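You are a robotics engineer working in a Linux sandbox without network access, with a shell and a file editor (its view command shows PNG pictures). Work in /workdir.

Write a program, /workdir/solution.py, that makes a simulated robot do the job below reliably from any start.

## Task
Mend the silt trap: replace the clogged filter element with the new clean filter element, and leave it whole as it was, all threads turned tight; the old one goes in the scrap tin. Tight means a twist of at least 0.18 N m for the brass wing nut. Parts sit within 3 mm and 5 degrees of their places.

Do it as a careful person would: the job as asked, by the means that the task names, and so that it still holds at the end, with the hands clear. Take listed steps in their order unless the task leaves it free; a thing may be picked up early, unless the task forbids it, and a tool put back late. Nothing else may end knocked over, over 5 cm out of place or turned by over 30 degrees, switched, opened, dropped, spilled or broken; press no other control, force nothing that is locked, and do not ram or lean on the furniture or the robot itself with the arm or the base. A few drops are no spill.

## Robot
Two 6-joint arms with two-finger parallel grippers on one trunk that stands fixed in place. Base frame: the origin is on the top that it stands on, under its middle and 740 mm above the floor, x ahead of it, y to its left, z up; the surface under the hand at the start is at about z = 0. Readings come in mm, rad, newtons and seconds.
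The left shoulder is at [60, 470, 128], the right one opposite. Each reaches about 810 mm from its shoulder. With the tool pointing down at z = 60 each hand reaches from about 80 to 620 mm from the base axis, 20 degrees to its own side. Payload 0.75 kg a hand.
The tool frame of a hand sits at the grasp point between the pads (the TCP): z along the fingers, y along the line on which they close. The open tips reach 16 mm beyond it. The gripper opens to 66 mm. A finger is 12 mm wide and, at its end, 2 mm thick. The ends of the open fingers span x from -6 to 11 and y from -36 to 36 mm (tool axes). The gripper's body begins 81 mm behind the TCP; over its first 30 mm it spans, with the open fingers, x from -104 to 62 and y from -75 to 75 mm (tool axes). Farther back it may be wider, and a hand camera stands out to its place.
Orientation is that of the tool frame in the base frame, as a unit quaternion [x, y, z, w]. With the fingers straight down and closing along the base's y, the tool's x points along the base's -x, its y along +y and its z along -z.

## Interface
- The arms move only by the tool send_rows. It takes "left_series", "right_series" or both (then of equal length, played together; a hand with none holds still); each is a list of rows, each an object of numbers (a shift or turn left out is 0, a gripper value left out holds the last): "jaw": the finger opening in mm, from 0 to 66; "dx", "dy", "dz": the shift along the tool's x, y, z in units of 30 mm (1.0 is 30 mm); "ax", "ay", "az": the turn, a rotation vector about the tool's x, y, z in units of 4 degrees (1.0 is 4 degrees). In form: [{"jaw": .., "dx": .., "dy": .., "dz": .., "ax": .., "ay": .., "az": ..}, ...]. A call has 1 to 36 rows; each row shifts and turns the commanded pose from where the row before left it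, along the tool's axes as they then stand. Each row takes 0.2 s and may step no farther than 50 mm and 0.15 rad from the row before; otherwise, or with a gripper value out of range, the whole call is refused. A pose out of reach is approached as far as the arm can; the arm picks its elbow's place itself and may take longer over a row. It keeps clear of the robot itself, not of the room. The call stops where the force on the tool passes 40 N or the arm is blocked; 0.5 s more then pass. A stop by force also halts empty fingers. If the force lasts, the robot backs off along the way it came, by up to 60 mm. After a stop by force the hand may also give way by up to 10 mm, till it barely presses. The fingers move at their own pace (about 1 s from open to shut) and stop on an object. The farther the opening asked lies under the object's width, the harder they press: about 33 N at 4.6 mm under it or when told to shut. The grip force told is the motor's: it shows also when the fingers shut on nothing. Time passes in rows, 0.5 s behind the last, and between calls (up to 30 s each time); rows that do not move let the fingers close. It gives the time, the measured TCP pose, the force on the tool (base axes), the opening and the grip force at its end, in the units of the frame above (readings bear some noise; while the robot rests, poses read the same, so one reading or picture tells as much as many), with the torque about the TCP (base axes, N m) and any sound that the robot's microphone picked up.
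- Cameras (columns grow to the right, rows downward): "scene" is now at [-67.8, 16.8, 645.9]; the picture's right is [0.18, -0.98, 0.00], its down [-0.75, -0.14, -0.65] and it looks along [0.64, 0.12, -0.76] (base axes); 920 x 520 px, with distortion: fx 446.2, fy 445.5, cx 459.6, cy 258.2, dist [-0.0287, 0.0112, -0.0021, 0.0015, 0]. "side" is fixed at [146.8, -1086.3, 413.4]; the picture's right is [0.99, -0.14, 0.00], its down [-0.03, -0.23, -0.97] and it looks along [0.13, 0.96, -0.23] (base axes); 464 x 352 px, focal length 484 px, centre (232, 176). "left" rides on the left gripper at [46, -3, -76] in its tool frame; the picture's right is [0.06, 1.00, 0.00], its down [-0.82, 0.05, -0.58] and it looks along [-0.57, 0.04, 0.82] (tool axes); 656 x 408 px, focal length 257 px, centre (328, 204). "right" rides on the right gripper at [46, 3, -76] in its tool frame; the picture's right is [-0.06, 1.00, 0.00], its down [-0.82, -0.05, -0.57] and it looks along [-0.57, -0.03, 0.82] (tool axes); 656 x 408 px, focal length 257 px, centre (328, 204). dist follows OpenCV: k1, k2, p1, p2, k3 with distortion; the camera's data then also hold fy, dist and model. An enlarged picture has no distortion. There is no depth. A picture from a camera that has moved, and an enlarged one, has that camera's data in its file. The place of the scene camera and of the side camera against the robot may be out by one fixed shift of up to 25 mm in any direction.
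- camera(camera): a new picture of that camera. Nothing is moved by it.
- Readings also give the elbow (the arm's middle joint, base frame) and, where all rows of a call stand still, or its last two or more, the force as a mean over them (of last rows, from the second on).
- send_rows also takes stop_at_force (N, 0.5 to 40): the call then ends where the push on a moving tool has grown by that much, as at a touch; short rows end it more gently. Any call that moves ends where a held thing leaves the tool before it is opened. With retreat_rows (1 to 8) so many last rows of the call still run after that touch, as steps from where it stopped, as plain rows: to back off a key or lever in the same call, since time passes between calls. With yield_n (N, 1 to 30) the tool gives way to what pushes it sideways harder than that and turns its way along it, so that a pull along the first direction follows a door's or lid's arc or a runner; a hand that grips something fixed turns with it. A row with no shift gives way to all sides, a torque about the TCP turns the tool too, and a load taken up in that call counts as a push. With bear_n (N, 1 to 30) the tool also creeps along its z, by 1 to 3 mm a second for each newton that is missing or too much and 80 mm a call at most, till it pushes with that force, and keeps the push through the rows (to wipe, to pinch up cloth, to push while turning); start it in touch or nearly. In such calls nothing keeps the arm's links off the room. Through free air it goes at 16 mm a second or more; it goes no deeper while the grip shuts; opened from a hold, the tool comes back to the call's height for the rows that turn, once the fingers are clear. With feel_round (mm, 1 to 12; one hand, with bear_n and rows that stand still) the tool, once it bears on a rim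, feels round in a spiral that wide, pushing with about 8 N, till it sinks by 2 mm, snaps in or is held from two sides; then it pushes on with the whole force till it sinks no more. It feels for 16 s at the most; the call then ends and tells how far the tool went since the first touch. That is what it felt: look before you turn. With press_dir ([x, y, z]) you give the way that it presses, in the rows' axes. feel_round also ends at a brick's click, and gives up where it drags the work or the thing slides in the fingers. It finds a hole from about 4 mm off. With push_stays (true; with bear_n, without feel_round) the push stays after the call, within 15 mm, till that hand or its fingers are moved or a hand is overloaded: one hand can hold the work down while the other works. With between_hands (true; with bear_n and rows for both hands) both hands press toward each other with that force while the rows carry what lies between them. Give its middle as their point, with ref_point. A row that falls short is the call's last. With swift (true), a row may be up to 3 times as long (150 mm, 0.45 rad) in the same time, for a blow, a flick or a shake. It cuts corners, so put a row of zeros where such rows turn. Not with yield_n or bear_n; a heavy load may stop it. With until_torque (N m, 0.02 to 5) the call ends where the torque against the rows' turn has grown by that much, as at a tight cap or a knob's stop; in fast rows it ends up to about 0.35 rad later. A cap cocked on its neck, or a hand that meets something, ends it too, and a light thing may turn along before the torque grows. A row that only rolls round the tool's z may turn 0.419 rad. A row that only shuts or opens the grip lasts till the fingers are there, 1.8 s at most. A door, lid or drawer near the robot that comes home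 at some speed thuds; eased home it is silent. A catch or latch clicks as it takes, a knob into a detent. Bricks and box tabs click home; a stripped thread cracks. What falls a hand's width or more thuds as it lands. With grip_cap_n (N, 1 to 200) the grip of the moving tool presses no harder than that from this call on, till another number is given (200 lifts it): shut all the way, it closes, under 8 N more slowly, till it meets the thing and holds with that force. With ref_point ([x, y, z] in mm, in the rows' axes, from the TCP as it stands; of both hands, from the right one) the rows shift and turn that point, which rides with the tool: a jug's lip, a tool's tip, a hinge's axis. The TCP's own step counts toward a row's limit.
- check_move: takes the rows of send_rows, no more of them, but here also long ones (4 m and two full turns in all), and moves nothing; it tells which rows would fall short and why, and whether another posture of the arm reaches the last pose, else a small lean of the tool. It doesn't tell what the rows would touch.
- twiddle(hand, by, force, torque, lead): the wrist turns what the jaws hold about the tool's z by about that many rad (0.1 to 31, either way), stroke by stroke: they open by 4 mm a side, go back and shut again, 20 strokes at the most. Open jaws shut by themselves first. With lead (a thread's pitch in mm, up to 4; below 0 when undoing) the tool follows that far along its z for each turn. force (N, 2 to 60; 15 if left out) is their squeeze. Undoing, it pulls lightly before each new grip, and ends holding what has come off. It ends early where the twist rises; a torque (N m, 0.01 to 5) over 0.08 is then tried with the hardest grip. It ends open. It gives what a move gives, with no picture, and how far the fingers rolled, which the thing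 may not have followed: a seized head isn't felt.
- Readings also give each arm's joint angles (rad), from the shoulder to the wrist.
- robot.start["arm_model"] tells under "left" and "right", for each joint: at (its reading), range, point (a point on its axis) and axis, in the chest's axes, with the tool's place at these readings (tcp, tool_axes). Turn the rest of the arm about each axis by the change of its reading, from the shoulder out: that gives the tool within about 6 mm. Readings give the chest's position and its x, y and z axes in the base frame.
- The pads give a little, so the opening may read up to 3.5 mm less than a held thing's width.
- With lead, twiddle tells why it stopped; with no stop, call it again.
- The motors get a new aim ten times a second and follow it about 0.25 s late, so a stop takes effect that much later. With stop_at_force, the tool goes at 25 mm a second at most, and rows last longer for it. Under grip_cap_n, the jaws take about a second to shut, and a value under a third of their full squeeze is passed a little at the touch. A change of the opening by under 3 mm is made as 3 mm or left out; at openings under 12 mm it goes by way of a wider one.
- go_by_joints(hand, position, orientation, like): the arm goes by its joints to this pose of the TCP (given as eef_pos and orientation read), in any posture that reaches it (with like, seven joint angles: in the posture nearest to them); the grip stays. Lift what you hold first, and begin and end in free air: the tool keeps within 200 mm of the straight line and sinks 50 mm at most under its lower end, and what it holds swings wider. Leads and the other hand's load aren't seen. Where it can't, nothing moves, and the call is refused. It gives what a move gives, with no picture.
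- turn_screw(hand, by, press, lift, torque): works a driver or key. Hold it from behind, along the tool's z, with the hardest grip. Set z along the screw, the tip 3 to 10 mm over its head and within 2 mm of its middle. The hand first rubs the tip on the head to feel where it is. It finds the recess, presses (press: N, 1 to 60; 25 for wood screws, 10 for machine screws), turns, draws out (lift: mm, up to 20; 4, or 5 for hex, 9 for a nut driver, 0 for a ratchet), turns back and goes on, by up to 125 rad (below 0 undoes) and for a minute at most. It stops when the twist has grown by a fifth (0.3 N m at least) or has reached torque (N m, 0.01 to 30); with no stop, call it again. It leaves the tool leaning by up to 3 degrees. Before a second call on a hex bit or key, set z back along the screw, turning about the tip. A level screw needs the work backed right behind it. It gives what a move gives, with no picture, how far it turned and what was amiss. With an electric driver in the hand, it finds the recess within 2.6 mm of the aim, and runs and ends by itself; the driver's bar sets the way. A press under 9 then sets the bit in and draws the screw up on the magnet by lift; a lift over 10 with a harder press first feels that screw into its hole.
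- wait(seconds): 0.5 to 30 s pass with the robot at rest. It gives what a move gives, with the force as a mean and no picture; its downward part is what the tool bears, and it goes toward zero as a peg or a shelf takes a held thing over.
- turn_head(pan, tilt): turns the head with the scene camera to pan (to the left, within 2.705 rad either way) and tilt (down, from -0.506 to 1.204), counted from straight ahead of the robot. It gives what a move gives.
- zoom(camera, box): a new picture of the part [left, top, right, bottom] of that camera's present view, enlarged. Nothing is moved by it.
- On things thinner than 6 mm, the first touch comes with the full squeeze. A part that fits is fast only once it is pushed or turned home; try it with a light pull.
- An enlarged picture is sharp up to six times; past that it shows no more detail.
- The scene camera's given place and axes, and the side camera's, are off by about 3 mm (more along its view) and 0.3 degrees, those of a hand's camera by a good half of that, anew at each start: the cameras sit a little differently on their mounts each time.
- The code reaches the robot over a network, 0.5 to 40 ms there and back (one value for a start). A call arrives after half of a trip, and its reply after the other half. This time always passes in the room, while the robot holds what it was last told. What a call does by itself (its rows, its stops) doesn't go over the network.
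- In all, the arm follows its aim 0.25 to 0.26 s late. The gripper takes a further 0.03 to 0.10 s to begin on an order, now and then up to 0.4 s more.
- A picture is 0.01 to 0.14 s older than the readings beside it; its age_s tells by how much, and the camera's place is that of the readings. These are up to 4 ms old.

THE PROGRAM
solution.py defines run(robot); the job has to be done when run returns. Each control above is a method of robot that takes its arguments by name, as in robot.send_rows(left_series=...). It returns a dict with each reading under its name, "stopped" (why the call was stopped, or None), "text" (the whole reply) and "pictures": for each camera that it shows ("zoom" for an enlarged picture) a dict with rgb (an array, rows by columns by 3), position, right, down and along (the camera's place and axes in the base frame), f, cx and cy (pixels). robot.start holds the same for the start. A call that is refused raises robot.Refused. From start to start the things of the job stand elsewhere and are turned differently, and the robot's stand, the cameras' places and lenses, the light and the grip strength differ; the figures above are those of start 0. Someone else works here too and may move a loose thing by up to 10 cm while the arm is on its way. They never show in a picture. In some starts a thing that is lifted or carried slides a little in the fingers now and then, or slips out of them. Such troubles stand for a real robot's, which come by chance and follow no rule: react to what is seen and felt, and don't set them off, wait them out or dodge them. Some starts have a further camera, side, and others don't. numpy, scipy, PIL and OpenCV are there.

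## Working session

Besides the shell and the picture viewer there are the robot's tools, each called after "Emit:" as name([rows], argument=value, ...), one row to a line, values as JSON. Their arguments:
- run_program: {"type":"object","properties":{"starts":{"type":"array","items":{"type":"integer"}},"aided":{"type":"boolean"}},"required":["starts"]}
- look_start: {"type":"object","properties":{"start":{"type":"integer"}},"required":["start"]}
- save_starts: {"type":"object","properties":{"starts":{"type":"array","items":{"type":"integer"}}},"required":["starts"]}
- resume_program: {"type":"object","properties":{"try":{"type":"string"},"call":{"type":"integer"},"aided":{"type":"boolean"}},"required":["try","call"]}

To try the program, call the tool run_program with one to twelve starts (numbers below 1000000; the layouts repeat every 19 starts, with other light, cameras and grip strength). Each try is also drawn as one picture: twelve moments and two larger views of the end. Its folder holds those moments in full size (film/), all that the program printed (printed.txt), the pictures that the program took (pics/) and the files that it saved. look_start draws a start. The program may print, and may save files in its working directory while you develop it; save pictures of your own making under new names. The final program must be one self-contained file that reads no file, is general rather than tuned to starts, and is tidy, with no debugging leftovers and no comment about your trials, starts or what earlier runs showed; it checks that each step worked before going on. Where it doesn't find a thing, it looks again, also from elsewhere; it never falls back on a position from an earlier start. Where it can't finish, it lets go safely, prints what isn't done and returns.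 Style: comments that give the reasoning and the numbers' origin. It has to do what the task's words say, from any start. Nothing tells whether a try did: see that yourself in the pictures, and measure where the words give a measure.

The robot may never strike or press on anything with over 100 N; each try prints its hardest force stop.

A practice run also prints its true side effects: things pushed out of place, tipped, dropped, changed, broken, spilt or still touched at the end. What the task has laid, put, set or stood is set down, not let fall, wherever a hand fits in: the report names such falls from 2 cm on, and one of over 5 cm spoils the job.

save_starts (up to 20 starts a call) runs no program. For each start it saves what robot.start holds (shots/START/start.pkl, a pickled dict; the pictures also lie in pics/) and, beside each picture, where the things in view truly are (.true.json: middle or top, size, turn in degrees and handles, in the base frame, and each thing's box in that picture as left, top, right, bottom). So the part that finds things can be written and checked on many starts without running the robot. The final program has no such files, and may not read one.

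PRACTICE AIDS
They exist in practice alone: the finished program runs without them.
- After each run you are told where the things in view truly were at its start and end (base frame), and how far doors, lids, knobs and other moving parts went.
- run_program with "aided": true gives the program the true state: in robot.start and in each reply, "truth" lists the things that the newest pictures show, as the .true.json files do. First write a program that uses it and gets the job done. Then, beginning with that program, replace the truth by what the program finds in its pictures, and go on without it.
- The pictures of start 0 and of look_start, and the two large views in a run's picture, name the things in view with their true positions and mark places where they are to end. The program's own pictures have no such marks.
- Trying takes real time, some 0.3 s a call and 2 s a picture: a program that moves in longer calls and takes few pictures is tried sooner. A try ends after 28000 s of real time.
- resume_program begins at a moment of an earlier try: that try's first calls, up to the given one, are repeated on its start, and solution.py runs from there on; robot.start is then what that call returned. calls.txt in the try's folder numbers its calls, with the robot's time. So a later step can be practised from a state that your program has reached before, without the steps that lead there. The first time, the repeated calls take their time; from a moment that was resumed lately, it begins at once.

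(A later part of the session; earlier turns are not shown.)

Emit:
run_program(starts=[1,2,3,4,5,6], aided=true)

```text
start 1: the program ran to its end; ended at 993 s after 569 calls; force stops 0; side effects: none; picture: runs/020_start1/film.png
truly, at the start (base frame, mm): clean filter element middle [250.0, 259.0, 38.0], turned 78.0 degrees; silt trap bowl middle [285.0, 30.0, 90.0], turned -90.0 degrees; brass wing nut middle [285.0, 30.0, 141.0], turned -90.0 degrees; scrap tin top [320.0, -160.0, 13.0], turned -90.0 degrees; silt trap head middle [285.0, 30.0, 80.0], turned -90.0 degrees; scrap tin middle [320.0, -160.0, 24.0], turned -90.0 degrees; silt trap board middle [340.0, 50.0, 5.0], turned -90.0 degrees; silt trap leaflet middle [686.0, 95.0, 133.0], turned -92.0 degrees
truly, at the end (base frame, mm): clean filter element middle [285.0, 30.0, 78.0], turned 77.0 degrees; silt trap bowl middle [286.0, 30.0, 90.0], turned -90.0 degrees; brass wing nut middle [285.0, 30.0, 141.0], turned 63.0 degrees; clogged filter element middle [319.0, -160.0, 42.0], turned 90.0 degrees; scrap tin top [320.0, -160.0, 13.0], turned -90.0 degrees; jar of marmalade middle [610.0, -450.0, 170.0], turned 170.0 degrees; scrap tin middle [320.0, -160.0, 24.0], turned -90.0 degrees; uncapped honey frame middle [600.0, -695.0, 220.0], turned 0.0 degrees; jar of rosella jam middle [710.0, -450.0, 170.0], turned 170.0 degrees
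     roll -3.70 -> -1.99 Tz 0.04 F [-0.7, 0.1, -0.7] w 26.9
  fit 086 [523 t=908] left wing nut f646 0.86 mid [280.3  25.8 141.2] up [-0.001, 0.0, 1.0] yaw -40.3 moved [ 0.3  0.1 -0.3] 0.9s | err [-4.7 -4.2 -1.8] tyaw 50.0 ttilt 0
      roll -0.30 -> 1.69 Tz 0.05 F [3.9, -3.9, 1.8] w 26.9
      roll -3.68 -> -1.99 Tz 0.07 F [1.5, -5.4, 3.7] w 27.2
  fit 087 [532 t=924] left wing nut f649 0.86 mid [280.1  25.8 140.4] up [-0.001, -0.0, 1.0] yaw -39.3 moved [-0.2  0.  -0.8] 1.0s | err [-4.9 -4.2 -1.6] tyaw -129.0 ttilt 0
      roll -0.30 -> 1.71 Tz 0.01 F [-1.7, 4.1, -2.1] w 27.5
      roll -3.70 -> -1.99 Tz 0.04 F [0.2, -0.7, -1.7] w 27.2
  fit 088 [541 t=941] left wing nut f650 0.89 mid [280.1  25.7 140.1] up [-0.001, 0.0, 1.0] yaw -39.9 moved [-0.  -0.2 -0.3] 0.9s | err [-4.9 -4.3 -1.9] tyaw 51.0 ttilt 0
      roll -0.30 -> 1.70 Tz 0.01 F [3.5, -6.8, 2.1] w 27.0
      roll -3.69 -> -1.99 Tz 0.05 F [0.3, -3.6, 1.7] w 27.4
  fit 089 [550 t=958] left wing nut f651 0.86 mid [280.   25.8 139.6] up [-0.001, 0.0, 1.0] yaw -40.3 moved [-0.1  0.2 -0.5] 0.9s | err [-5.  -4.2 -1.4] tyaw -130.0 ttilt 0
      roll -0.30 -> 1.69 Tz -0.01 F [1.2, -5.4, 1.3] w 26.7
   [556 t=972] STOP/TEXT stopped in row 27 (left hand): the torque grew by the amount asked; the commanded pose is now the measured one ['stopped in row 27 (left hand): the torque grew by the amount asked; the commanded pose is now the measured one']
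      roll -3.68 -> -1.64 Tz -0.02 F [2.4, -4.7, 1.9] w 26.7
      roll -0.04 -> -1.67 Tz 0.06 F [-4.5, 9.1, -5.1] w 27.2
      roll -0.04 -> -1.71 Tz 0.23 F [-4.1, 7.2, -5.0] w 27.4
      roll -0.04 -> -1.74 Tz 0.23 F [2.6, -7.4, 5.5] w 27.5
      roll -0.04 -> -1.77 Tz 0.24 F [-0.1, 1.4, -0.6] w 27.7
      roll -0.04 -> -1.82 Tz 0.32 F [3.1, -7.8, 5.6] w 27.9
      roll -0.04 -> -1.86 Tz 0.32 F [2.5, -7.3, 5.5] w 28.1
      roll -0.04 -> -1.89 Tz 0.36 F [2.9, -8.2, 5.1] w 28.1
  fit 090 [566 t=982] left wing nut f655 0.86 mid [280.4  25.8 139.1] up [-0.001, -0.0, 1.0] yaw -28.0 moved [ 0.4 -0.  -0.5] 0.9s | err [-4.6 -4.2 -1.9] tyaw 63.0 ttilt 0
      go l [279.  26. 193.] trims 0 miss [ 0.6  0.3 -4.2] [0.7 0.2 0.2] F [0.5, -1.9, 0.6] w 57.6
Done: tighten the wing nut.
[567 t=985] cross left [290. 447. 250.]/-0
      go l [279.  26. 250.] trims 0 miss [ 0.8 -0.4 -4.2] [0.7 0.2 0.3] F [-4.7, 10.4, -8.3] w 57.6
      go l [290. 447. 250.] trims 0 miss [-2.4 -1.2  0.8] [ 0.6  0.3 -0.2] F [0.5, -0.5, 1.9] w 57.6
Done: take the hands away.
END t=993 calls 569 fits 90

start 2: the program ran to its end; ended at 446 s after 248 calls; force stops 0; side effects: none; picture: runs/020_start2/film.png
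truly, at the start (base frame, mm): clean filter element middle [221.0, 195.0, 38.0], turned -140.0 degrees; silt trap bowl middle [285.0, -70.0, 90.0], turned -90.0 degrees; brass wing nut middle [285.0, -70.0, 141.0], turned -90.0 degrees; scrap tin top [320.0, -260.0, 13.0], turned -90.0 degrees; silt trap head middle [285.0, -70.0, 80.0], turned -90.0 degrees; scrap tin middle [320.0, -260.0, 24.0], turned -90.0 degrees; silt trap board middle [340.0, -50.0, 5.0], turned -90.0 degrees; silt trap leaflet middle [687.0, -23.0, 133.0], turned -94.0 degrees
truly, at the end (base frame, mm): clean filter element middle [144.0, -70.0, 29.0], turned -80.0 degrees; silt trap bowl middle [286.0, -70.0, 90.0], turned -91.0 degrees; brass wing nut middle [125.0, -159.0, 10.0], turned 121.0 degrees; scrap tin top [320.0, -260.0, 13.0], turned -90.0 degrees; scrap tin middle [320.0, -260.0, 24.0], turned -90.0 degrees; jar of marmalade middle [610.0, -550.0, 170.0], turned 170.0 degrees; jar of rosella jam middle [710.0, -550.0, 170.0], turned 170.0 degrees; silt trap head middle [285.0, -70.0, 80.0], turned -90.0 degrees
up [-0.992, 0.124, 0.0] yaw 172.9 moved [-27.4 -18.3  11.2] 1.2s
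  fit 048 [228 t=422] scene pressure disc f2326 0.23 mid [ 359.4 -207.8   26.4] up [-0.156, -0.988, -0.0] yaw -99.0 moved [ 3.4 16.2 11.2] 1.1s
  fit 049 [229 t=422] scene pressure disc f2322 0.16 mid [ 366.5 -305.5   26.4] up [-0.99, 0.142, 0.0] yaw 171.9 moved [10.5  2.5 11.2] 1.1s
  fit 050 [230 t=422] scene pressure disc f2320 0.16 mid [ 363.4 -308.    26.4] up [-0.608, 0.794, 0.0] yaw 127.5 moved [ 43.4 -32.   11.2] 1.2s
  fit 051 [233 t=429] scene pressure disc f2280 0.20 mid [ 384.2 -201.5   26.4] up [-0.488, -0.873, -0.0] yaw -119.2 moved [24.2 18.5 11.2] 0.9s
  fit 052 [234 t=429] scene pressure disc f2263 0.20 mid [ 260.9 -304.3   26.4] up [-0.757, -0.654, -0.0] yaw -139.2 moved [-19.1  15.7  11.1] 0.9s
  fit 053 [235 t=429] scene pressure disc f2267 0.21 mid [ 260.6 -239.8   26.4] up [-0.98, -0.201, -0.0] yaw -168.4 moved [-27.4 -19.8  11.1] 1.0s
  fit 054 [236 t=429] scene pressure disc f2269 0.17 mid [ 366.2 -304.2   26.4] up [-0.97, 0.243, 0.0] yaw 165.9 moved [ 2.2 15.8 11.1] 0.8s
  fit 055 [237 t=429] scene pressure disc f2263 0.19 mid [ 257.4 -272.2   26.4] up [-0.985, -0.173, -0.0] yaw -170.0 moved [-18.6  -0.2  11.1] 0.9s
  fit 056 [240 t=436] scene pressure disc f2329 0.11 mid [ 282.7 -307.5   26.4] up [-0.995, -0.095, -0.0] yaw -174.6 moved [-1.3 -3.5 11.1] 1.0s
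  fit 057 [241 t=436] scene pressure disc f2326 0.17 mid [ 261.8 -221.1   26.4] up [-0.999, -0.054, 0.0] yaw -176.9 moved [-26.2   2.9  11.1] 1.2s
  fit 058 [242 t=436] scene pressure disc f2324 0.22 mid [ 356.6 -208.8   26.4] up [-0.196, -0.981, -0.0] yaw -101.3 moved [ 0.6 15.2 11.1] 1.1s | err [  71.6 -138.8  -87.6] tyaw -90.0 ttilt 0
  fit 059 [243 t=436] scene pressure disc f2329 0.20 mid [ 365.8 -306.5   26.4] up [-0.987, 0.159, 0.0] yaw 170.9 moved [13.8 -2.5 11.2] 1.0s
  fit 060 [244 t=436] scene pressure disc f2326 0.16 mid [ 264.2 -274.    26.4] up [-0.994, -0.106, -0.0] yaw -173.9 moved [-51.8  -6.   11.1] 1.1s
Giving up: the pressure disc is not to be found. Not done: take off the pressure disc; put the clogged element in the tin; fit the clean element; fit the pressure disc; fit the bowl; fit the wing nut; tighten the wing nut; take the hands away.
[244 t=436] free_hands
      go r [ 289. -446.  250.] trims 0 miss [-0.6 -0.2 -0. ] [-0.   0.1  0.1] F [-0.5, 0.5, -1.7] w 65.9
      go l [282. 444. 250.] trims 0 miss [-0.5 -0.3 -0.9] [-0.   0.1  0. ] F [8.7, -0.3, 4.6] w 65.9
END t=446 calls 248 fits 60

start 3: the program ran to its end; ended at 295 s after 151 calls; force stops 0; side effects: none; picture: runs/020_start3/film.png
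truly, at the start (base frame, mm): clean filter element middle [132.0, 67.0, 22.0], turned 80.0 degrees; silt trap bowl middle [285.0, 30.0, 90.0], turned -90.0 degrees; brass wing nut middle [285.0, 30.0, 141.0], turned -90.0 degrees; scrap tin top [320.0, -160.0, 13.0], turned -90.0 degrees; scrap tin middle [320.0, -160.0, 24.0], turned -90.0 degrees; silt trap head middle [285.0, 30.0, 80.0], turned -90.0 degrees; silt trap board middle [340.0, 50.0, 5.0], turned -90.0 degrees; silt trap leaflet middle [702.0, 62.0, 133.0], turned -91.0 degrees; jar of marmalade middle [610.0, -450.0, 170.0], turned 170.0 degrees
truly, at the end (base frame, mm): clean filter element middle [241.0, 154.0, 31.0], turned 91.0 degrees; silt trap bowl middle [285.0, 30.0, 90.0], turned -90.0 degrees; brass wing nut middle [285.0, 30.0, 141.0], turned -90.0 degrees; scrap tin top [320.0, -160.0, 13.0], turned -90.0 degrees; jar of marmalade middle [610.0, -450.0, 170.0], turned 170.0 degrees; scrap tin middle [320.0, -160.0, 24.0], turned -90.0 degrees; uncapped honey frame middle [600.0, -695.0, 220.0], turned 0.0 degrees; jar of rosella jam middle [710.0, -450.0, 170.0], turned 170.0 degrees
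 0.4] F [-0.1, 0.4, -2.1] w 65.9
      go l [290. 446. 250.] trims 0 miss [-1.2  0.5  2. ] [ 0.7 -0.4  0.2] F [0.4, -2.1, 0.3] w 65.9
  fit 025 [126 t=250] scene clean element f2169 0.75 mid [242.2 163.7  30.5] up [-1.0, -0.02, 0.0] yaw -178.9 moved [22.2  7.7 -7.5] 1.7s | err [ 3.2 -3.3 -0.5] tyaw 91.0 ttilt 90
[126 t=250] pick left clean element [-6. -0. 34.]/180
[127 t=252] cross left [195. 163.  72.]/1 1
      go l [195. 163. 252.] trims 0 miss [0.5 0.2 0.3] [0.  0.2 0.2] F [-1.1, -6.8, 2.5] w 65.9
      go l [195. 163.  72.] trims 0 miss [-0.5 -2.1 -0.1] [ 0.  -0.1 -0.4] F [-1.2, -0.6, -0.5] w 65.9
  fit 026 [131 t=261] left clean element f532 0.78 mid [242.1 165.4  30.1] up [-1.0, -0.01, 0.002] yaw -179.4 moved [-0.1  1.6 -0.4] 2.0s | err [ 3.1 -1.6 -0.9] tyaw 91.0 ttilt 90
      go l [237. 165.  36.] trims 3 miss [ 0.4  0.3 -0.6] [0.1 0.1 0.2] F [-0.2, 1.3, -0.1] w 65.9
      go l [237. 165.  50.] trims 1 miss [ 0.3  1.2 -0.2] [ 0.2 -0.1  0.3] F [0.9, 3.8, -1.8] w 40.7
      go l [237. 165.  66.] trims 1 miss [ 0.4 -0.4  0.1] [-0.  -0.1 -0. ] F [0.4, -4.4, -2.9] w 40.7
[138 t=275] set_down left [140.  30.   0.]/-60
[138 t=275] cross left [137.  35.  64.]/120 1
Looking again: the left arm has no clear way.
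[138 t=275] free_hands
      go l [238. 164. 106.] trims 0 miss [0.6 1.1 0.3] [-0.1  0.   0.3] F [-0.5, 4.6, -3.3] w 65.9
      go r [ 289. -447.  255.] trims 0 miss [-0.1  0.8  0.2] [ 0. -0. -0.] F [0.5, -1.7, -1.8] w 65.9
[142 t=281] find clean element
[142 t=281] cross left [290. 446. 250.]/-0
      go l [238. 165. 250.] trims 0 miss [ 0.   0.8 -0.1] [-0.   0.1  0.4] F [-1.6, -5.3, 1.6] w 65.9
      go l [290. 446. 250.] trims 0 miss [-0.7  0.4 -0.4] [ 0.9 -0.   0.2] F [0.4, -0.8, -1.9] w 65.9
  fit 027 [147 t=289] scene clean element f2170 0.75 mid [244.5 150.9  30.5] up [-1.0, -0.024, 0.0] yaw -178.6 moved [24.5 10.9 -7.5] 2.1s | err [ 3.5 -3.1 -0.5] tyaw 91.0 ttilt 90
Giving up: the clean element can't be gripped where it is. Not done: bring the clean element within reach; take off the wing nut; take off the bowl; take off the pressure disc; put the clogged element in the tin; fit the clean element; fit the pressure disc; fit the bowl; fit the wing nut; tighten the wing nut; take the hands away.
[147 t=289] free_hands
      go l [289. 447. 250.] trims 0 miss [ 0.2  2.1 -0.1] [ 0.6 -0.1  0.4] F [4.8, 0.1, 2.0] w 65.9
      go r [ 289. -446.  256.] trims 0 miss [0.1 0.  0.2] [ 0. -0.  0.] F [-0.9, -0.9, -3.9] w 65.9
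END t=295 calls 151 fits 27

start 4: the program ran to its end; ended at 947 s after 540 calls; force stops 0; side effects: none; picture: runs/020_start4/film.png
truly, at the start (base frame, mm): clean filter element middle [214.0, 206.0, 38.0], turned 66.0 degrees; silt trap bowl middle [285.0, -70.0, 90.0], turned -90.0 degrees; brass wing nut middle [285.0, -70.0, 141.0], turned -90.0 degrees; scrap tin top [320.0, -260.0, 13.0], turned -90.0 degrees; scrap tin middle [320.0, -260.0, 24.0], turned -90.0 degrees; silt trap head middle [285.0, -70.0, 80.0], turned -90.0 degrees; silt trap board middle [340.0, -50.0, 5.0], turned -90.0 degrees
truly, at the end (base frame, mm): clean filter element middle [285.0, -69.0, 78.0], turned -53.0 degrees; silt trap bowl middle [285.0, -70.0, 90.0], turned -90.0 degrees; brass wing nut middle [285.0, -70.0, 141.0], turned 60.0 degrees; clogged filter element middle [320.0, -259.0, 42.0], turned -90.0 degrees; scrap tin top [320.0, -260.0, 13.0], turned -90.0 degrees; scrap tin middle [320.0, -260.0, 24.0], turned -90.0 degrees; jar of marmalade middle [610.0, -550.0, 170.0], turned 170.0 degrees; jar of rosella jam middle [710.0, -550.0, 170.0], turned 170.0 degrees; silt trap head middle [285.0, -70.0, 80.0], turned -90.0 degrees
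0.001, -0.001, 1.0] yaw 85.1 moved [-0.1 -0.1 -0.3] 1.0s | err [-3.6  2.9 -2. ] tyaw -5.0 ttilt 0
      roll -0.30 -> 1.69 Tz 0.01 F [1.4, 2.6, -0.4] w 27.3
      roll -3.69 -> -1.99 Tz 0.08 F [-3.2, -6.4, -3.6] w 27.3
  fit 083 [505 t=883] right wing nut f754 0.87 mid [281.3 -67.  140.5] up [0.001, -0.001, 1.0] yaw 88.6 moved [-0.1  0.  -0.6] 1.0s | err [-3.7  3.  -1.5] tyaw 179.0 ttilt 0
      roll -0.30 -> 1.74 Tz 0.00 F [2.3, 2.6, 0.2] w 26.9
      roll -3.75 -> -1.99 Tz 0.06 F [-2.7, -5.8, -3.9] w 27.1
  fit 084 [512 t=897] right wing nut f767 0.85 mid [281.7 -67.  139.8] up [0.001, -0.001, 1.0] yaw 87.9 moved [ 0.3  0.  -0.6] 1.1s | err [-3.3  3.  -2.2] tyaw -2.0 ttilt 0
      roll -0.30 -> 1.73 Tz 0.01 F [1.4, 2.3, 0.3] w 26.7
      roll -3.73 -> -1.99 Tz 0.04 F [-2.1, -5.1, -2.4] w 26.9
  fit 085 [521 t=914] right wing nut f759 0.86 mid [281.5 -66.8 139.3] up [0.001, -0.001, 1.0] yaw 87.5 moved [-0.2  0.2 -0.5] 1.1s | err [-3.5  3.2 -1.7] tyaw 177.0 ttilt 0
      roll -0.30 -> 1.73 Tz 0.03 F [-1.6, -4.1, -3.0] w 26.7
   [525 t=925] STOP/TEXT stopped in row 19 (right hand): the torque grew by the amount asked; the commanded pose is now the measured one ['stopped in row 19 (right hand): the torque grew by the amount asked; the commanded pose is now the measured one']
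      roll -3.73 -> -0.63 Tz 0.01 F [-2.8, -7.9, -5.1] w 26.7
      roll -0.04 -> -0.65 Tz 0.16 F [0.6, 2.5, 1.2] w 27.1
      roll -0.04 -> -0.69 Tz 0.19 F [1.6, 4.5, 4.8] w 27.3
      roll -0.04 -> -0.72 Tz 0.22 F [1.5, 4.1, 4.5] w 27.3
      roll -0.04 -> -0.76 Tz 0.23 F [2.2, 2.7, 4.4] w 27.3
      roll -0.04 -> -0.80 Tz 0.25 F [-0.5, 1.7, 1.2] w 27.3
      roll -0.04 -> -0.84 Tz 0.27 F [1.7, 3.8, 3.9] w 27.5
      roll -0.04 -> -0.88 Tz 0.31 F [1.8, 2.9, 4.9] w 27.5
      roll -0.04 -> -0.91 Tz 0.36 F [0.3, 0.3, 1.5] w 27.7
      roll -0.04 -> -0.96 Tz 0.43 F [-3.3, -5.6, -2.2] w 27.7
  fit 086 [537 t=937] right wing nut f730 0.81 mid [281.5 -65.6 139.4] up [0.001, 0.0, 1.0] yaw -29.8 moved [-0.   1.3  0.1] 1.0s | err [-3.5  4.4 -1.6] tyaw 60.0 ttilt 0
      go r [282. -68. 195.] trims 0 miss [ 1.1 -0.8 -5.1] [-0.4  0.1 -0. ] F [3.6, 6.8, 2.4] w 57.8
Done: tighten the wing nut.
[538 t=941] cross right [ 290. -446.  250.]/-0
      go r [283. -68. 250.] trims 0 miss [ 0.3 -1.9 -2.7] [-0.3  0.3  0. ] F [-3.5, -5.5, -4.7] w 57.8
      go r [ 290. -446.  250.] trims 0 miss [ 0.4 -0.4 -1.8] [-0.4  0.5  0. ] F [-0.9, 1.1, -3.8] w 57.8
Done: take the hands away.
END t=947 calls 540 fits 86

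start 5: the program ran to its end; ended at 988 s after 562 calls; force stops 0; side effects: none; picture: runs/020_start5/film.png
truly, at the start (base frame, mm): clean filter element middle [148.0, 264.0, 21.0], turned 92.0 degrees; silt trap bowl middle [285.0, -70.0, 90.0], turned -90.0 degrees; brass wing nut middle [285.0, -70.0, 141.0], turned -90.0 degrees; scrap tin top [320.0, -260.0, 13.0], turned -90.0 degrees; scrap tin middle [320.0, -260.0, 24.0], turned -90.0 degrees; silt trap head middle [285.0, -70.0, 80.0], turned -90.0 degrees; silt trap board middle [340.0, -50.0, 5.0], turned -90.0 degrees; silt trap leaflet middle [703.0, -36.0, 133.0], turned -91.0 degrees
truly, at the end (base frame, mm): clean filter element middle [285.0, -70.0, 78.0], turned 164.0 degrees; silt trap bowl middle [286.0, -69.0, 90.0], turned -90.0 degrees; brass wing nut middle [285.0, -70.0, 141.0], turned 1.0 degrees; clogged filter element middle [319.0, -260.0, 42.0], turned -90.0 degrees; scrap tin top [320.0, -260.0, 13.0], turned -90.0 degrees; scrap tin middle [320.0, -260.0, 24.0], turned -90.0 degrees; jar of marmalade middle [610.0, -550.0, 170.0], turned 170.0 degrees; silt trap head middle [285.0, -70.0, 80.0], turned -90.0 degrees; jar of rosella jam middle [710.0, -550.0, 170.0], turned 170.0 degrees
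| err [-0.4  1.8 -1.3] tyaw -4.0 ttilt 0
      roll -0.30 -> 1.72 Tz 0.02 F [-2.9, -5.6, -4.2] w 26.6
      roll -3.72 -> -1.99 Tz 0.06 F [-3.1, -5.7, -3.6] w 26.9
  fit 086 [525 t=920] right wing nut f720 0.85 mid [284.7 -68.4 141.1] up [0.001, -0.001, 1.0] yaw 88.0 moved [ 0.1 -0.1 -0.5] 1.3s | err [-0.3  1.6 -0.9] tyaw 178.0 ttilt 0
      roll -0.30 -> 1.75 Tz 0.04 F [0.2, -0.9, -1.7] w 26.6
      roll -3.75 -> -1.99 Tz 0.11 F [0.8, -0.4, 0.0] w 26.9
  fit 087 [533 t=935] right wing nut f728 0.86 mid [284.8 -68.4 140.5] up [0.001, -0.001, 1.0] yaw 87.3 moved [ 0.1 -0.  -0.7] 1.2s | err [-0.2  1.6 -1.5] tyaw -3.0 ttilt 0
      roll -0.30 -> 1.74 Tz 0.00 F [-1.4, -2.6, -2.0] w 26.6
      roll -3.73 -> -1.99 Tz 0.06 F [-1.7, -5.9, -2.7] w 26.9
  fit 088 [542 t=952] right wing nut f723 0.82 mid [284.8 -68.1 140.1] up [0.001, -0.001, 1.0] yaw 87.3 moved [-0.   0.3 -0.4] 1.1s | err [-0.2  1.9 -0.9] tyaw 177.0 ttilt 0
      roll -0.30 -> 1.74 Tz 0.03 F [-0.6, -3.2, -2.5] w 26.6
   [546 t=964] STOP/TEXT stopped in row 27 (right hand): the torque grew by the amount asked; the commanded pose is now the measured one ['stopped in row 27 (right hand): the torque grew by the amount asked; the commanded pose is now the measured one']
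      roll -3.73 -> -1.62 Tz 0.00 F [-3.5, -6.7, -3.7] w 26.6
      roll -0.04 -> -1.66 Tz 0.12 F [0.5, 3.0, 1.3] w 26.9
      roll -0.04 -> -1.69 Tz 0.17 F [1.1, 3.4, 1.9] w 27.2
      roll -0.04 -> -1.73 Tz 0.24 F [0.8, 2.5, 0.5] w 27.2
      roll -0.04 -> -1.76 Tz 0.24 F [0.6, 2.4, 1.7] w 27.2
      roll -0.04 -> -1.80 Tz 0.28 F [1.4, 1.0, 2.0] w 27.2
      roll -0.04 -> -1.84 Tz 0.34 F [1.1, 2.6, 1.3] w 27.2
      roll -0.04 -> -1.88 Tz 0.32 F [0.9, 1.9, 1.9] w 27.5
      roll -0.04 -> -1.92 Tz 0.30 F [0.8, 0.9, 1.6] w 27.8
      roll -0.04 -> -1.95 Tz 0.37 F [2.6, 4.5, 4.7] w 27.8
      roll -0.04 -> -1.99 Tz 0.43 F [2.2, 1.9, 1.8] w 27.8
  fit 089 [559 t=978] right wing nut f737 0.82 mid [284.7 -68.3 139.7] up [0.001, -0.001, 1.0] yaw 90.6 moved [-0.1 -0.2 -0.4] 1.2s | err [-0.3  1.7 -1.3] tyaw 1.0 ttilt 0
      go r [284. -69. 194.] trims 0 miss [-0.2 -0.8 -2.6] [-0.1  0.1 -0. ] F [4.2, 6.6, 3.0] w 57.6
Done: tighten the wing nut.
[560 t=981] cross right [ 290. -446.  250.]/-0
      go r [284. -70. 250.] trims 0 miss [-0.2 -0.6 -1.8] [-0.2  0.1 -0.2] F [1.6, 2.4, 0.9] w 57.6
      go r [ 290. -446.  250.] trims 0 miss [-1.3 -0.1 -0.4] [-0.   0.2 -0. ] F [1.0, 1.4, -0.2] w 57.6
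Done: take the hands away.
END t=988 calls 562 fits 89

start 6: the program ran to its end; ended at 1048 s after 610 calls; force stops 0; side effects: none; picture: runs/020_start6/film.png
truly, at the start (base frame, mm): clean filter element middle [193.0, 202.0, 38.0], turned -170.0 degrees; silt trap bowl middle [285.0, -70.0, 90.0], turned -90.0 degrees; brass wing nut middle [285.0, -70.0, 141.0], turned -90.0 degrees; scrap tin top [320.0, -260.0, 13.0], turned -90.0 degrees; scrap tin middle [320.0, -260.0, 24.0], turned -90.0 degrees; silt trap head middle [285.0, -70.0, 80.0], turned -90.0 degrees; silt trap board middle [340.0, -50.0, 5.0], turned -90.0 degrees; jar of marmalade middle [610.0, -550.0, 170.0], turned 170.0 degrees; silt trap leaflet middle [677.0, -11.0, 133.0], turned -98.0 degrees
truly, at the end (base frame, mm): clean filter element middle [285.0, -70.0, 78.0], turned -106.0 degrees; silt trap bowl middle [286.0, -69.0, 90.0], turned -90.0 degrees; brass wing nut middle [285.0, -70.0, 141.0], turned 59.0 degrees; clogged filter element middle [319.0, -259.0, 42.0], turned -89.0 degrees; scrap tin top [320.0, -260.0, 13.0], turned -90.0 degrees; scrap tin middle [320.0, -260.0, 24.0], turned -90.0 degrees; jar of marmalade middle [610.0, -550.0, 170.0], turned 170.0 degrees; silt trap head middle [285.0, -70.0, 80.0], turned -90.0 degrees; jar of rosella jam middle [710.0, -550.0, 170.0], turned 170.0 degrees
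up [0.001, -0.001, 1.0] yaw 88.5 moved [ 0.3  0.1 -0.4] 1.2s | err [ 0.9  2.  -2.2] tyaw -2.0 ttilt 0
      roll -0.30 -> 1.76 Tz 0.01 F [0.6, 1.1, 1.0] w 27.4
      roll -3.76 -> -2.00 Tz 0.04 F [0.4, 1.5, -0.2] w 26.6
  fit 096 [573 t=981] right wing nut f728 0.84 mid [285.8 -68.  140.2] up [0.001, -0.0, 1.0] yaw 87.1 moved [-0.2  0.1 -0.6] 1.2s | err [ 0.8  2.  -1.8] tyaw 177.0 ttilt 0
      roll -0.30 -> 1.74 Tz 0.04 F [0.6, -1.3, -2.2] w 27.4
      roll -3.73 -> -1.99 Tz 0.03 F [-2.0, -3.1, -0.9] w 27.4
  fit 097 [582 t=998] right wing nut f732 0.84 mid [285.7 -68.  139.7] up [0.001, -0.0, 1.0] yaw 88.8 moved [-0.1 -0.1 -0.5] 1.1s | err [ 0.7  2.  -2.3] tyaw -2.0 ttilt 0
      roll -0.30 -> 1.77 Tz 0.04 F [1.1, 2.2, 0.4] w 26.6
      roll -3.76 -> -1.99 Tz 0.07 F [-1.5, -1.6, -1.2] w 27.4
  fit 098 [589 t=1013] right wing nut f729 0.85 mid [285.8 -68.  139.2] up [0.0, -0.001, 1.0] yaw 87.9 moved [ 0.1  0.  -0.5] 1.2s | err [ 0.8  2.  -1.8] tyaw 177.0 ttilt 0
      roll -0.30 -> 1.75 Tz 0.04 F [-1.1, -1.6, -1.8] w 26.6
   [595 t=1026] STOP/TEXT stopped in row 20 (right hand): the torque grew by the amount asked; the commanded pose is now the measured one ['stopped in row 20 (right hand): the torque grew by the amount asked; the commanded pose is now the measured one']
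      roll -3.75 -> -0.64 Tz -0.04 F [-4.1, -7.0, -3.9] w 26.6
      roll -0.04 -> -0.66 Tz 0.02 F [0.7, 2.8, 2.3] w 26.6
      roll -0.04 -> -0.70 Tz 0.14 F [1.9, 2.1, 1.7] w 27.0
      roll -0.04 -> -0.74 Tz 0.25 F [0.2, 2.2, 1.7] w 27.4
      roll -0.04 -> -0.77 Tz 0.29 F [0.8, 3.4, 2.8] w 27.4
      roll -0.04 -> -0.81 Tz 0.28 F [2.1, 4.9, 4.6] w 27.7
      roll -0.04 -> -0.84 Tz 0.30 F [3.1, 3.8, 5.4] w 27.7
      roll -0.04 -> -0.89 Tz 0.36 F [-4.1, -8.9, -7.1] w 28.1
      roll -0.04 -> -0.92 Tz 0.39 F [2.7, 4.2, 3.2] w 28.4
      roll -0.04 -> -0.96 Tz 0.43 F [2.5, 4.3, 4.3] w 28.4
  fit 099 [607 t=1038] right wing nut f703 0.84 mid [286.6 -66.5 139. ] up [0.001, 0.0, 1.0] yaw -30.0 moved [ 0.9  1.5 -0.2] 1.1s | err [ 1.6  3.5 -2. ] tyaw 59.0 ttilt 0
      go r [286. -70. 194.] trims 0 miss [-0.4 -1.1 -4.1] [-0.2  0.1 -0. ] F [-0.7, -4.1, -2.9] w 57.6
Done: tighten the wing nut.
[608 t=1041] cross right [ 290. -446.  250.]/-0
      go r [286. -71. 250.] trims 0 miss [-0.9  0.4 -2.9] [-0.2  0.1  0.1] F [-0.3, -0.1, -0.5] w 57.6
      go r [ 290. -446.  250.] trims 0 miss [ 0.7  1.2 -1.1] [0.  0.2 0. ] F [2.6, 1.0, 0.0] w 57.6
Done: take the hands away.
END t=1048 calls 610 fits 99
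```

```bash
cd /workdir && wc -l src/*.py && cat build.sh && cat src/a_geo.py src/b_things.py
```

```text
   81 src/a_geo.py
  158 src/b_things.py
  190 src/c_vis.py
  218 src/d_arm.py
  563 src/e_job.py
   68 src/z_debug.py
 1278 total
#!/bin/bash
# build.sh [debug]
cd /workdir/src; cat a_geo.py b_things.py c_vis.py d_arm.py e_job.py > /workdir/main.py
if [ "$1" = debug ]; then cat /workdir/main.py z_debug.py > /workdir/solution.py; else cp /workdir/main.py /workdir/solution.py; fi
cd /workdir; python3 -c "import solution"
"""Mend the silt trap: put the clean filter element in place of the clogged one.

The trap is a stack on an upright rod: element, pressure disc, bowl, wing nut. The program
  1. finds the trap, its board, the tin and the clean element with the head camera,
  2. calibrates each arm by looking at the trap from several sides,
  3. undoes the nut, sets nut, bowl and disc aside and puts the old element in the tin,
  4. stacks the clean element, disc, bowl and nut on the rod and turns the nut tight.
Things are measured by fitting their edges to a picture, anew before and after every grip.
Lengths are in mm and angles in rad; a pose is a 4 x 4 matrix in the base frame.
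"""
import functools
import itertools

import cv2
import numpy as np
from scipy.optimize import least_squares
from scipy.spatial.transform import Rotation


class Trouble(Exception):
    """A step has not worked. Whoever catches this looks again, or gives up."""


# ---------------------------------------------------------------------------- geometry

inv = np.linalg.inv
rad = np.radians
DOWN = np.diag([-1.0, 1.0, -1.0, 1.0])  # fingers straight down, hand camera looking along +x


def shift(x=0.0, y=0.0, z=0.0):
    pose = np.eye(4)
    pose[:3, 3] = x, y, z
    return pose


def turn(x=0.0, y=0.0, z=0.0):
    pose = np.eye(4)
    pose[:3, :3] = cv2.Rodrigues(np.array([x, y, z], float))[0]
    return pose


def twist(values):
    return shift(*values[:3]) @ turn(*values[3:])


def rotvec(pose):
    return Rotation.from_matrix(pose[:3, :3]).as_rotvec()


def difference(goal, pose):
    """The shift and the turn, in base axes, that take a pose to the goal."""
    return np.r_[goal[:3, 3] - pose[:3, 3], rotvec(goal @ inv(pose))]


def apply(pose, points):
    return np.asarray(points, float) @ pose[:3, :3].T + pose[:3, 3]


def unit(vectors):
    return vectors / np.maximum(np.linalg.norm(vectors, axis=-1, keepdims=True), 1e-9)


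def wrap(angle, period=2 * np.pi):
    return (angle + period / 2) % period - period / 2


def heading(pose):
    """The turn about the upright, told by the y axis, which is level in every pose used here."""
    return np.arctan2(-pose[0, 1], pose[1, 1])


def apart(a, b):
    """The level distance between the origins of two poses."""
    return np.hypot(*(a - b)[:2, 3])


def grid(*axes):
    return np.array(list(itertools.product(*axes)), float)


# ---------------------------------------------------------------------------- the things
# An edge is a row of points, each with the edge's direction there. All sizes were measured on
# the things themselves, in enlarged pictures taken from several sides.

BOARD_TOP = 9.0
ROD_TOP = 151.0
LYING = turn(y=np.pi / 2)  # a round part on its side, its top toward +x


def segment(a, b, count):
    a, b = np.array(a, float), np.array(b, float)
    along = 0.04 + 0.92 * (np.arange(count)[:, None] + 0.5) / count  # corners are rounded
    return np.c_[a + (b - a) * along, np.tile(unit(b - a), (count, 1))]


def ring(radius, z, count, x=0.0, y=0.0):
    angle = (np.arange(count) + 0.5) * 2 * np.pi / count
    cos, sin = np.cos(angle), np.sin(angle)
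    return np.c_[x + radius * cos, y + radius * sin, np.full(count, z), -sin, cos, 0 * angle]


def rectangle(x0, x1, y0, y1, z, spacing):
    corners = np.array([(x0, y0, z), (x0, y1, z), (x1, y1, z), (x1, y0, z), (x0, y0, z)])
    return np.vstack([segment(a, b, int(np.linalg.norm(b - a) / spacing) + 1)
                      for a, b in zip(corners, corners[1:])])


def in_cylinder(points, radius, z0, z1):
    x, y, z = np.moveaxis(points, -1, 0)
    return (x * x + y * y < radius ** 2) & (z > z0) & (z < z1)


def in_head(points):
    """The trap's cup, its two pipes and its rod."""
    x, y, z = np.moveaxis(points, -1, 0)
    pipes = (abs(x) < 14) & (abs(y) < 86) & (z > 19) & (z < 46)
    return pipes | in_cylinder(points, 35, 17, 57) | in_cylinder(points, 3, 57, ROD_TOP)


def in_nut(points):
    x, y, z = np.moveaxis(points, -1, 0)
    y = abs(y)
    wings = ((abs(x) < 2) & (y < 20.6) & (z > np.maximum(2.3, 2.5 + 1.33 * (y - 16)))
             & (z < np.minimum(19.2, 11 + 1.23 * (y - 7.5))))
    return wings | in_cylinder(points, 7.7, 0.5, 11)


def in_tin(points):
    side = np.maximum(abs(points[..., 0]), abs(points[..., 1]))
    return (side > 57) & (side < 60) & (points[..., 2] < 28)


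def nut_edges():
    wing = [(8.3, 1.8), (15.9, 2.5), (22, 10.15), (21.1, 19.7), (14.15, 19.7), (8, 12.1)]
    edges = [ring(8.1, 11.2, 32), ring(8.45, 0.9, 32), ring(3.37, 11.1, 16)]
    for side in (-1, 1):
        edges += [segment((x, side * y0, z0), (x, side * y1, z1), 5)
                  for x in (-2.16, 2.16) for (y0, z0), (y1, z1) in zip(wing, wing[1:])]
        edges += [segment((-2.16, side * y, z), (2.16, side * y, z), 3) for y, z in wing[1:5]]
    return edges


def head_edges():
    """The base plate, its label and its four bolts."""
    return [rectangle(-55.1, 55.1, -85.2, 85.2, 13.2, 5), rectangle(-52.1, -39.9, -35.1, 35.1, 17.4, 4),
            *(ring(5.55, 18.5, 12, x, y) for x, y in grid((-42, 42), (-72, 72)))]


class Thing:
    """A thing's shape in its own frame (z up from its foot), and where it was last seen.

    solid tells which points lie in it; it is a little smaller than the thing, so that it hides
    the far edges only. wall is (radius, from z, to z) of a round wall, whose outline depends on
    where it is seen from. tint tells from Lab values which pixels may be its own.
    """

    def __init__(self, name, radius, height, edges, solid=None, wall=None, tint=None):
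        self.name, self.radius, self.height = name, radius, height
        self.lines, self.wall, self.tint = np.vstack(edges), wall, tint
        self.solid = solid or (lambda points: np.zeros(points.shape[:-1], bool))
        self.pose = None

    def edges(self, eye):
        if self.wall is None:
            return self.lines
        radius, z0, z1 = self.wall
        towards = np.arctan2(eye[1], eye[0])
        aside = np.arccos(min(1.0, radius / np.hypot(*eye[:2])))
        sides = radius * np.array([(np.cos(a), np.sin(a)) for a in (towards - aside, towards + aside)])
        return np.vstack([self.lines, *(segment((x, y, z0), (x, y, z1), int((z1 - z0) / 3.5)) for x, y in sides)])

    def middle(self, pose):
        return apply(pose, (0, 0, self.height / 2))


class Part(Thing):
    """A part of the stack. seat is the height of its foot in the trap; hold is how far over its
    foot the fingertips take it, and width is what the gripper reads then. gates are the heights
    of its foot at which, on the way down, a hole meets the rod or the spigot."""

    def __init__(self, *shape, seat, hold, width, gates=(ROD_TOP,), **more):
        super().__init__(*shape, **more)
        self.seat, self.hold, self.width, self.gates = seat, hold, width, gates


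def element(name, tint):
    edges = [ring(21.5, z, 60) for z in (0.5, 57.5)] + [ring(8.3, z, 24) for z in (0.8, 57.2)]
    return Part(name, 21.5, 58, edges, lambda p: in_cylinder(p, 20.7, 0.9, 57.1), wall=(21.5, 2, 56),
                tint=tint, seat=49, hold=38, width=42.1, gates=(ROD_TOP, 62))


def blue(light, a, b):
    return b < -12


def make_things():
    closed = [*head_edges(), ring(28.9, 127, 72)]
    return dict(
        board=Thing("board", 0, 0, [rectangle(-150, 150, -380, 380, BOARD_TOP, 12)]),
        head=Thing("trap", 35, ROD_TOP, head_edges(), in_head),
        closed=Thing("trap", 35, 180, closed, lambda p: in_head(p) | in_cylinder(p, 28.2, 57, 126.5)
                     | in_nut(p - (0, 0, 131)), wall=(29.3, 62, 120), tint=blue),
        tin=Thing("scrap tin", 60, 30, [rectangle(-59, 59, -59, 59, 30, 4)], in_tin,
                  tint=lambda light, a, b: (a > 25) & (b < 1.1 * a)),
        clean=element("clean element", lambda light, a, b: (light > 30) & (a > -4) & (np.hypot(a, b) < 22)),
        old=element("clogged element", lambda light, a, b: (light < 55) & (a > 1) & (b > 4) & (b < 30)),
        disc=Part("pressure disc", 17.4, 12.5, [ring(17.4, 0, 60), ring(17.4, 12.5, 60), ring(3.35, 10.8, 24)],
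                  lambda p: in_cylinder(p, 16.9, 0.5, 12.2) & ~in_cylinder(p, 4.5, 9, 14), wall=(17.7, 1, 12),
                  tint=lambda light, a, b: (a > 25) & (b > 25), seat=107, hold=3, width=35.1),
        bowl=Part("bowl", 29.2, 82, [ring(28.9, 78, 60), ring(29.2, 0.1, 60), ring(9.8, 81.7, 30), ring(3.95, 82.2, 24)],
                  lambda p: in_cylinder(p, 28.2, 0.5, 77.5) | in_cylinder(p, 9, 70, 81), wall=(29.15, 2, 76),
                  tint=blue, seat=49, hold=62, width=57.2, gates=(ROD_TOP, 120, 73)),
        nut=Part("wing nut", 22, 20, nut_edges(), in_nut, seat=131, hold=4, width=42.7,
                 tint=lambda light, a, b: (b > 18) & (a > -2) & (a < 0.45 * b)))


# The fingertips in the tool frame: their middle lies a little off the wrist's axis.
TIPS = np.array([2.7, 0.0, 15.6])
OPEN = 66.0


def fingers(opening):
    """The two fingers in the tool frame: the edges of their last 14 mm, and their bulk."""
    edges = []
    for side in (-1, 1):
        near, far = (TIPS + (x, side * opening / 2, 0) for x in (5, -5))
        outer = near + (0, side * 1.6, 0)
        edges += [segment(near, far, 10), segment(near, outer, 3),
                  segment(outer, outer + (2.5, side * 7.4, -14), 16), segment(far, far + (-2.4, 0, -14), 12)]

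    def bulk(points):
        back, out = TIPS[2] - points[..., 2], abs(points[..., 1]) - opening / 2
        return ((back > -1) & (back < 90) & (abs(points[..., 0] - TIPS[0]) < 6 + 0.22 * back)
                & (out > -0.3) & (out < 3 + 0.55 * back))

    return Thing("fingers", 0, 0, edges), bulk
```

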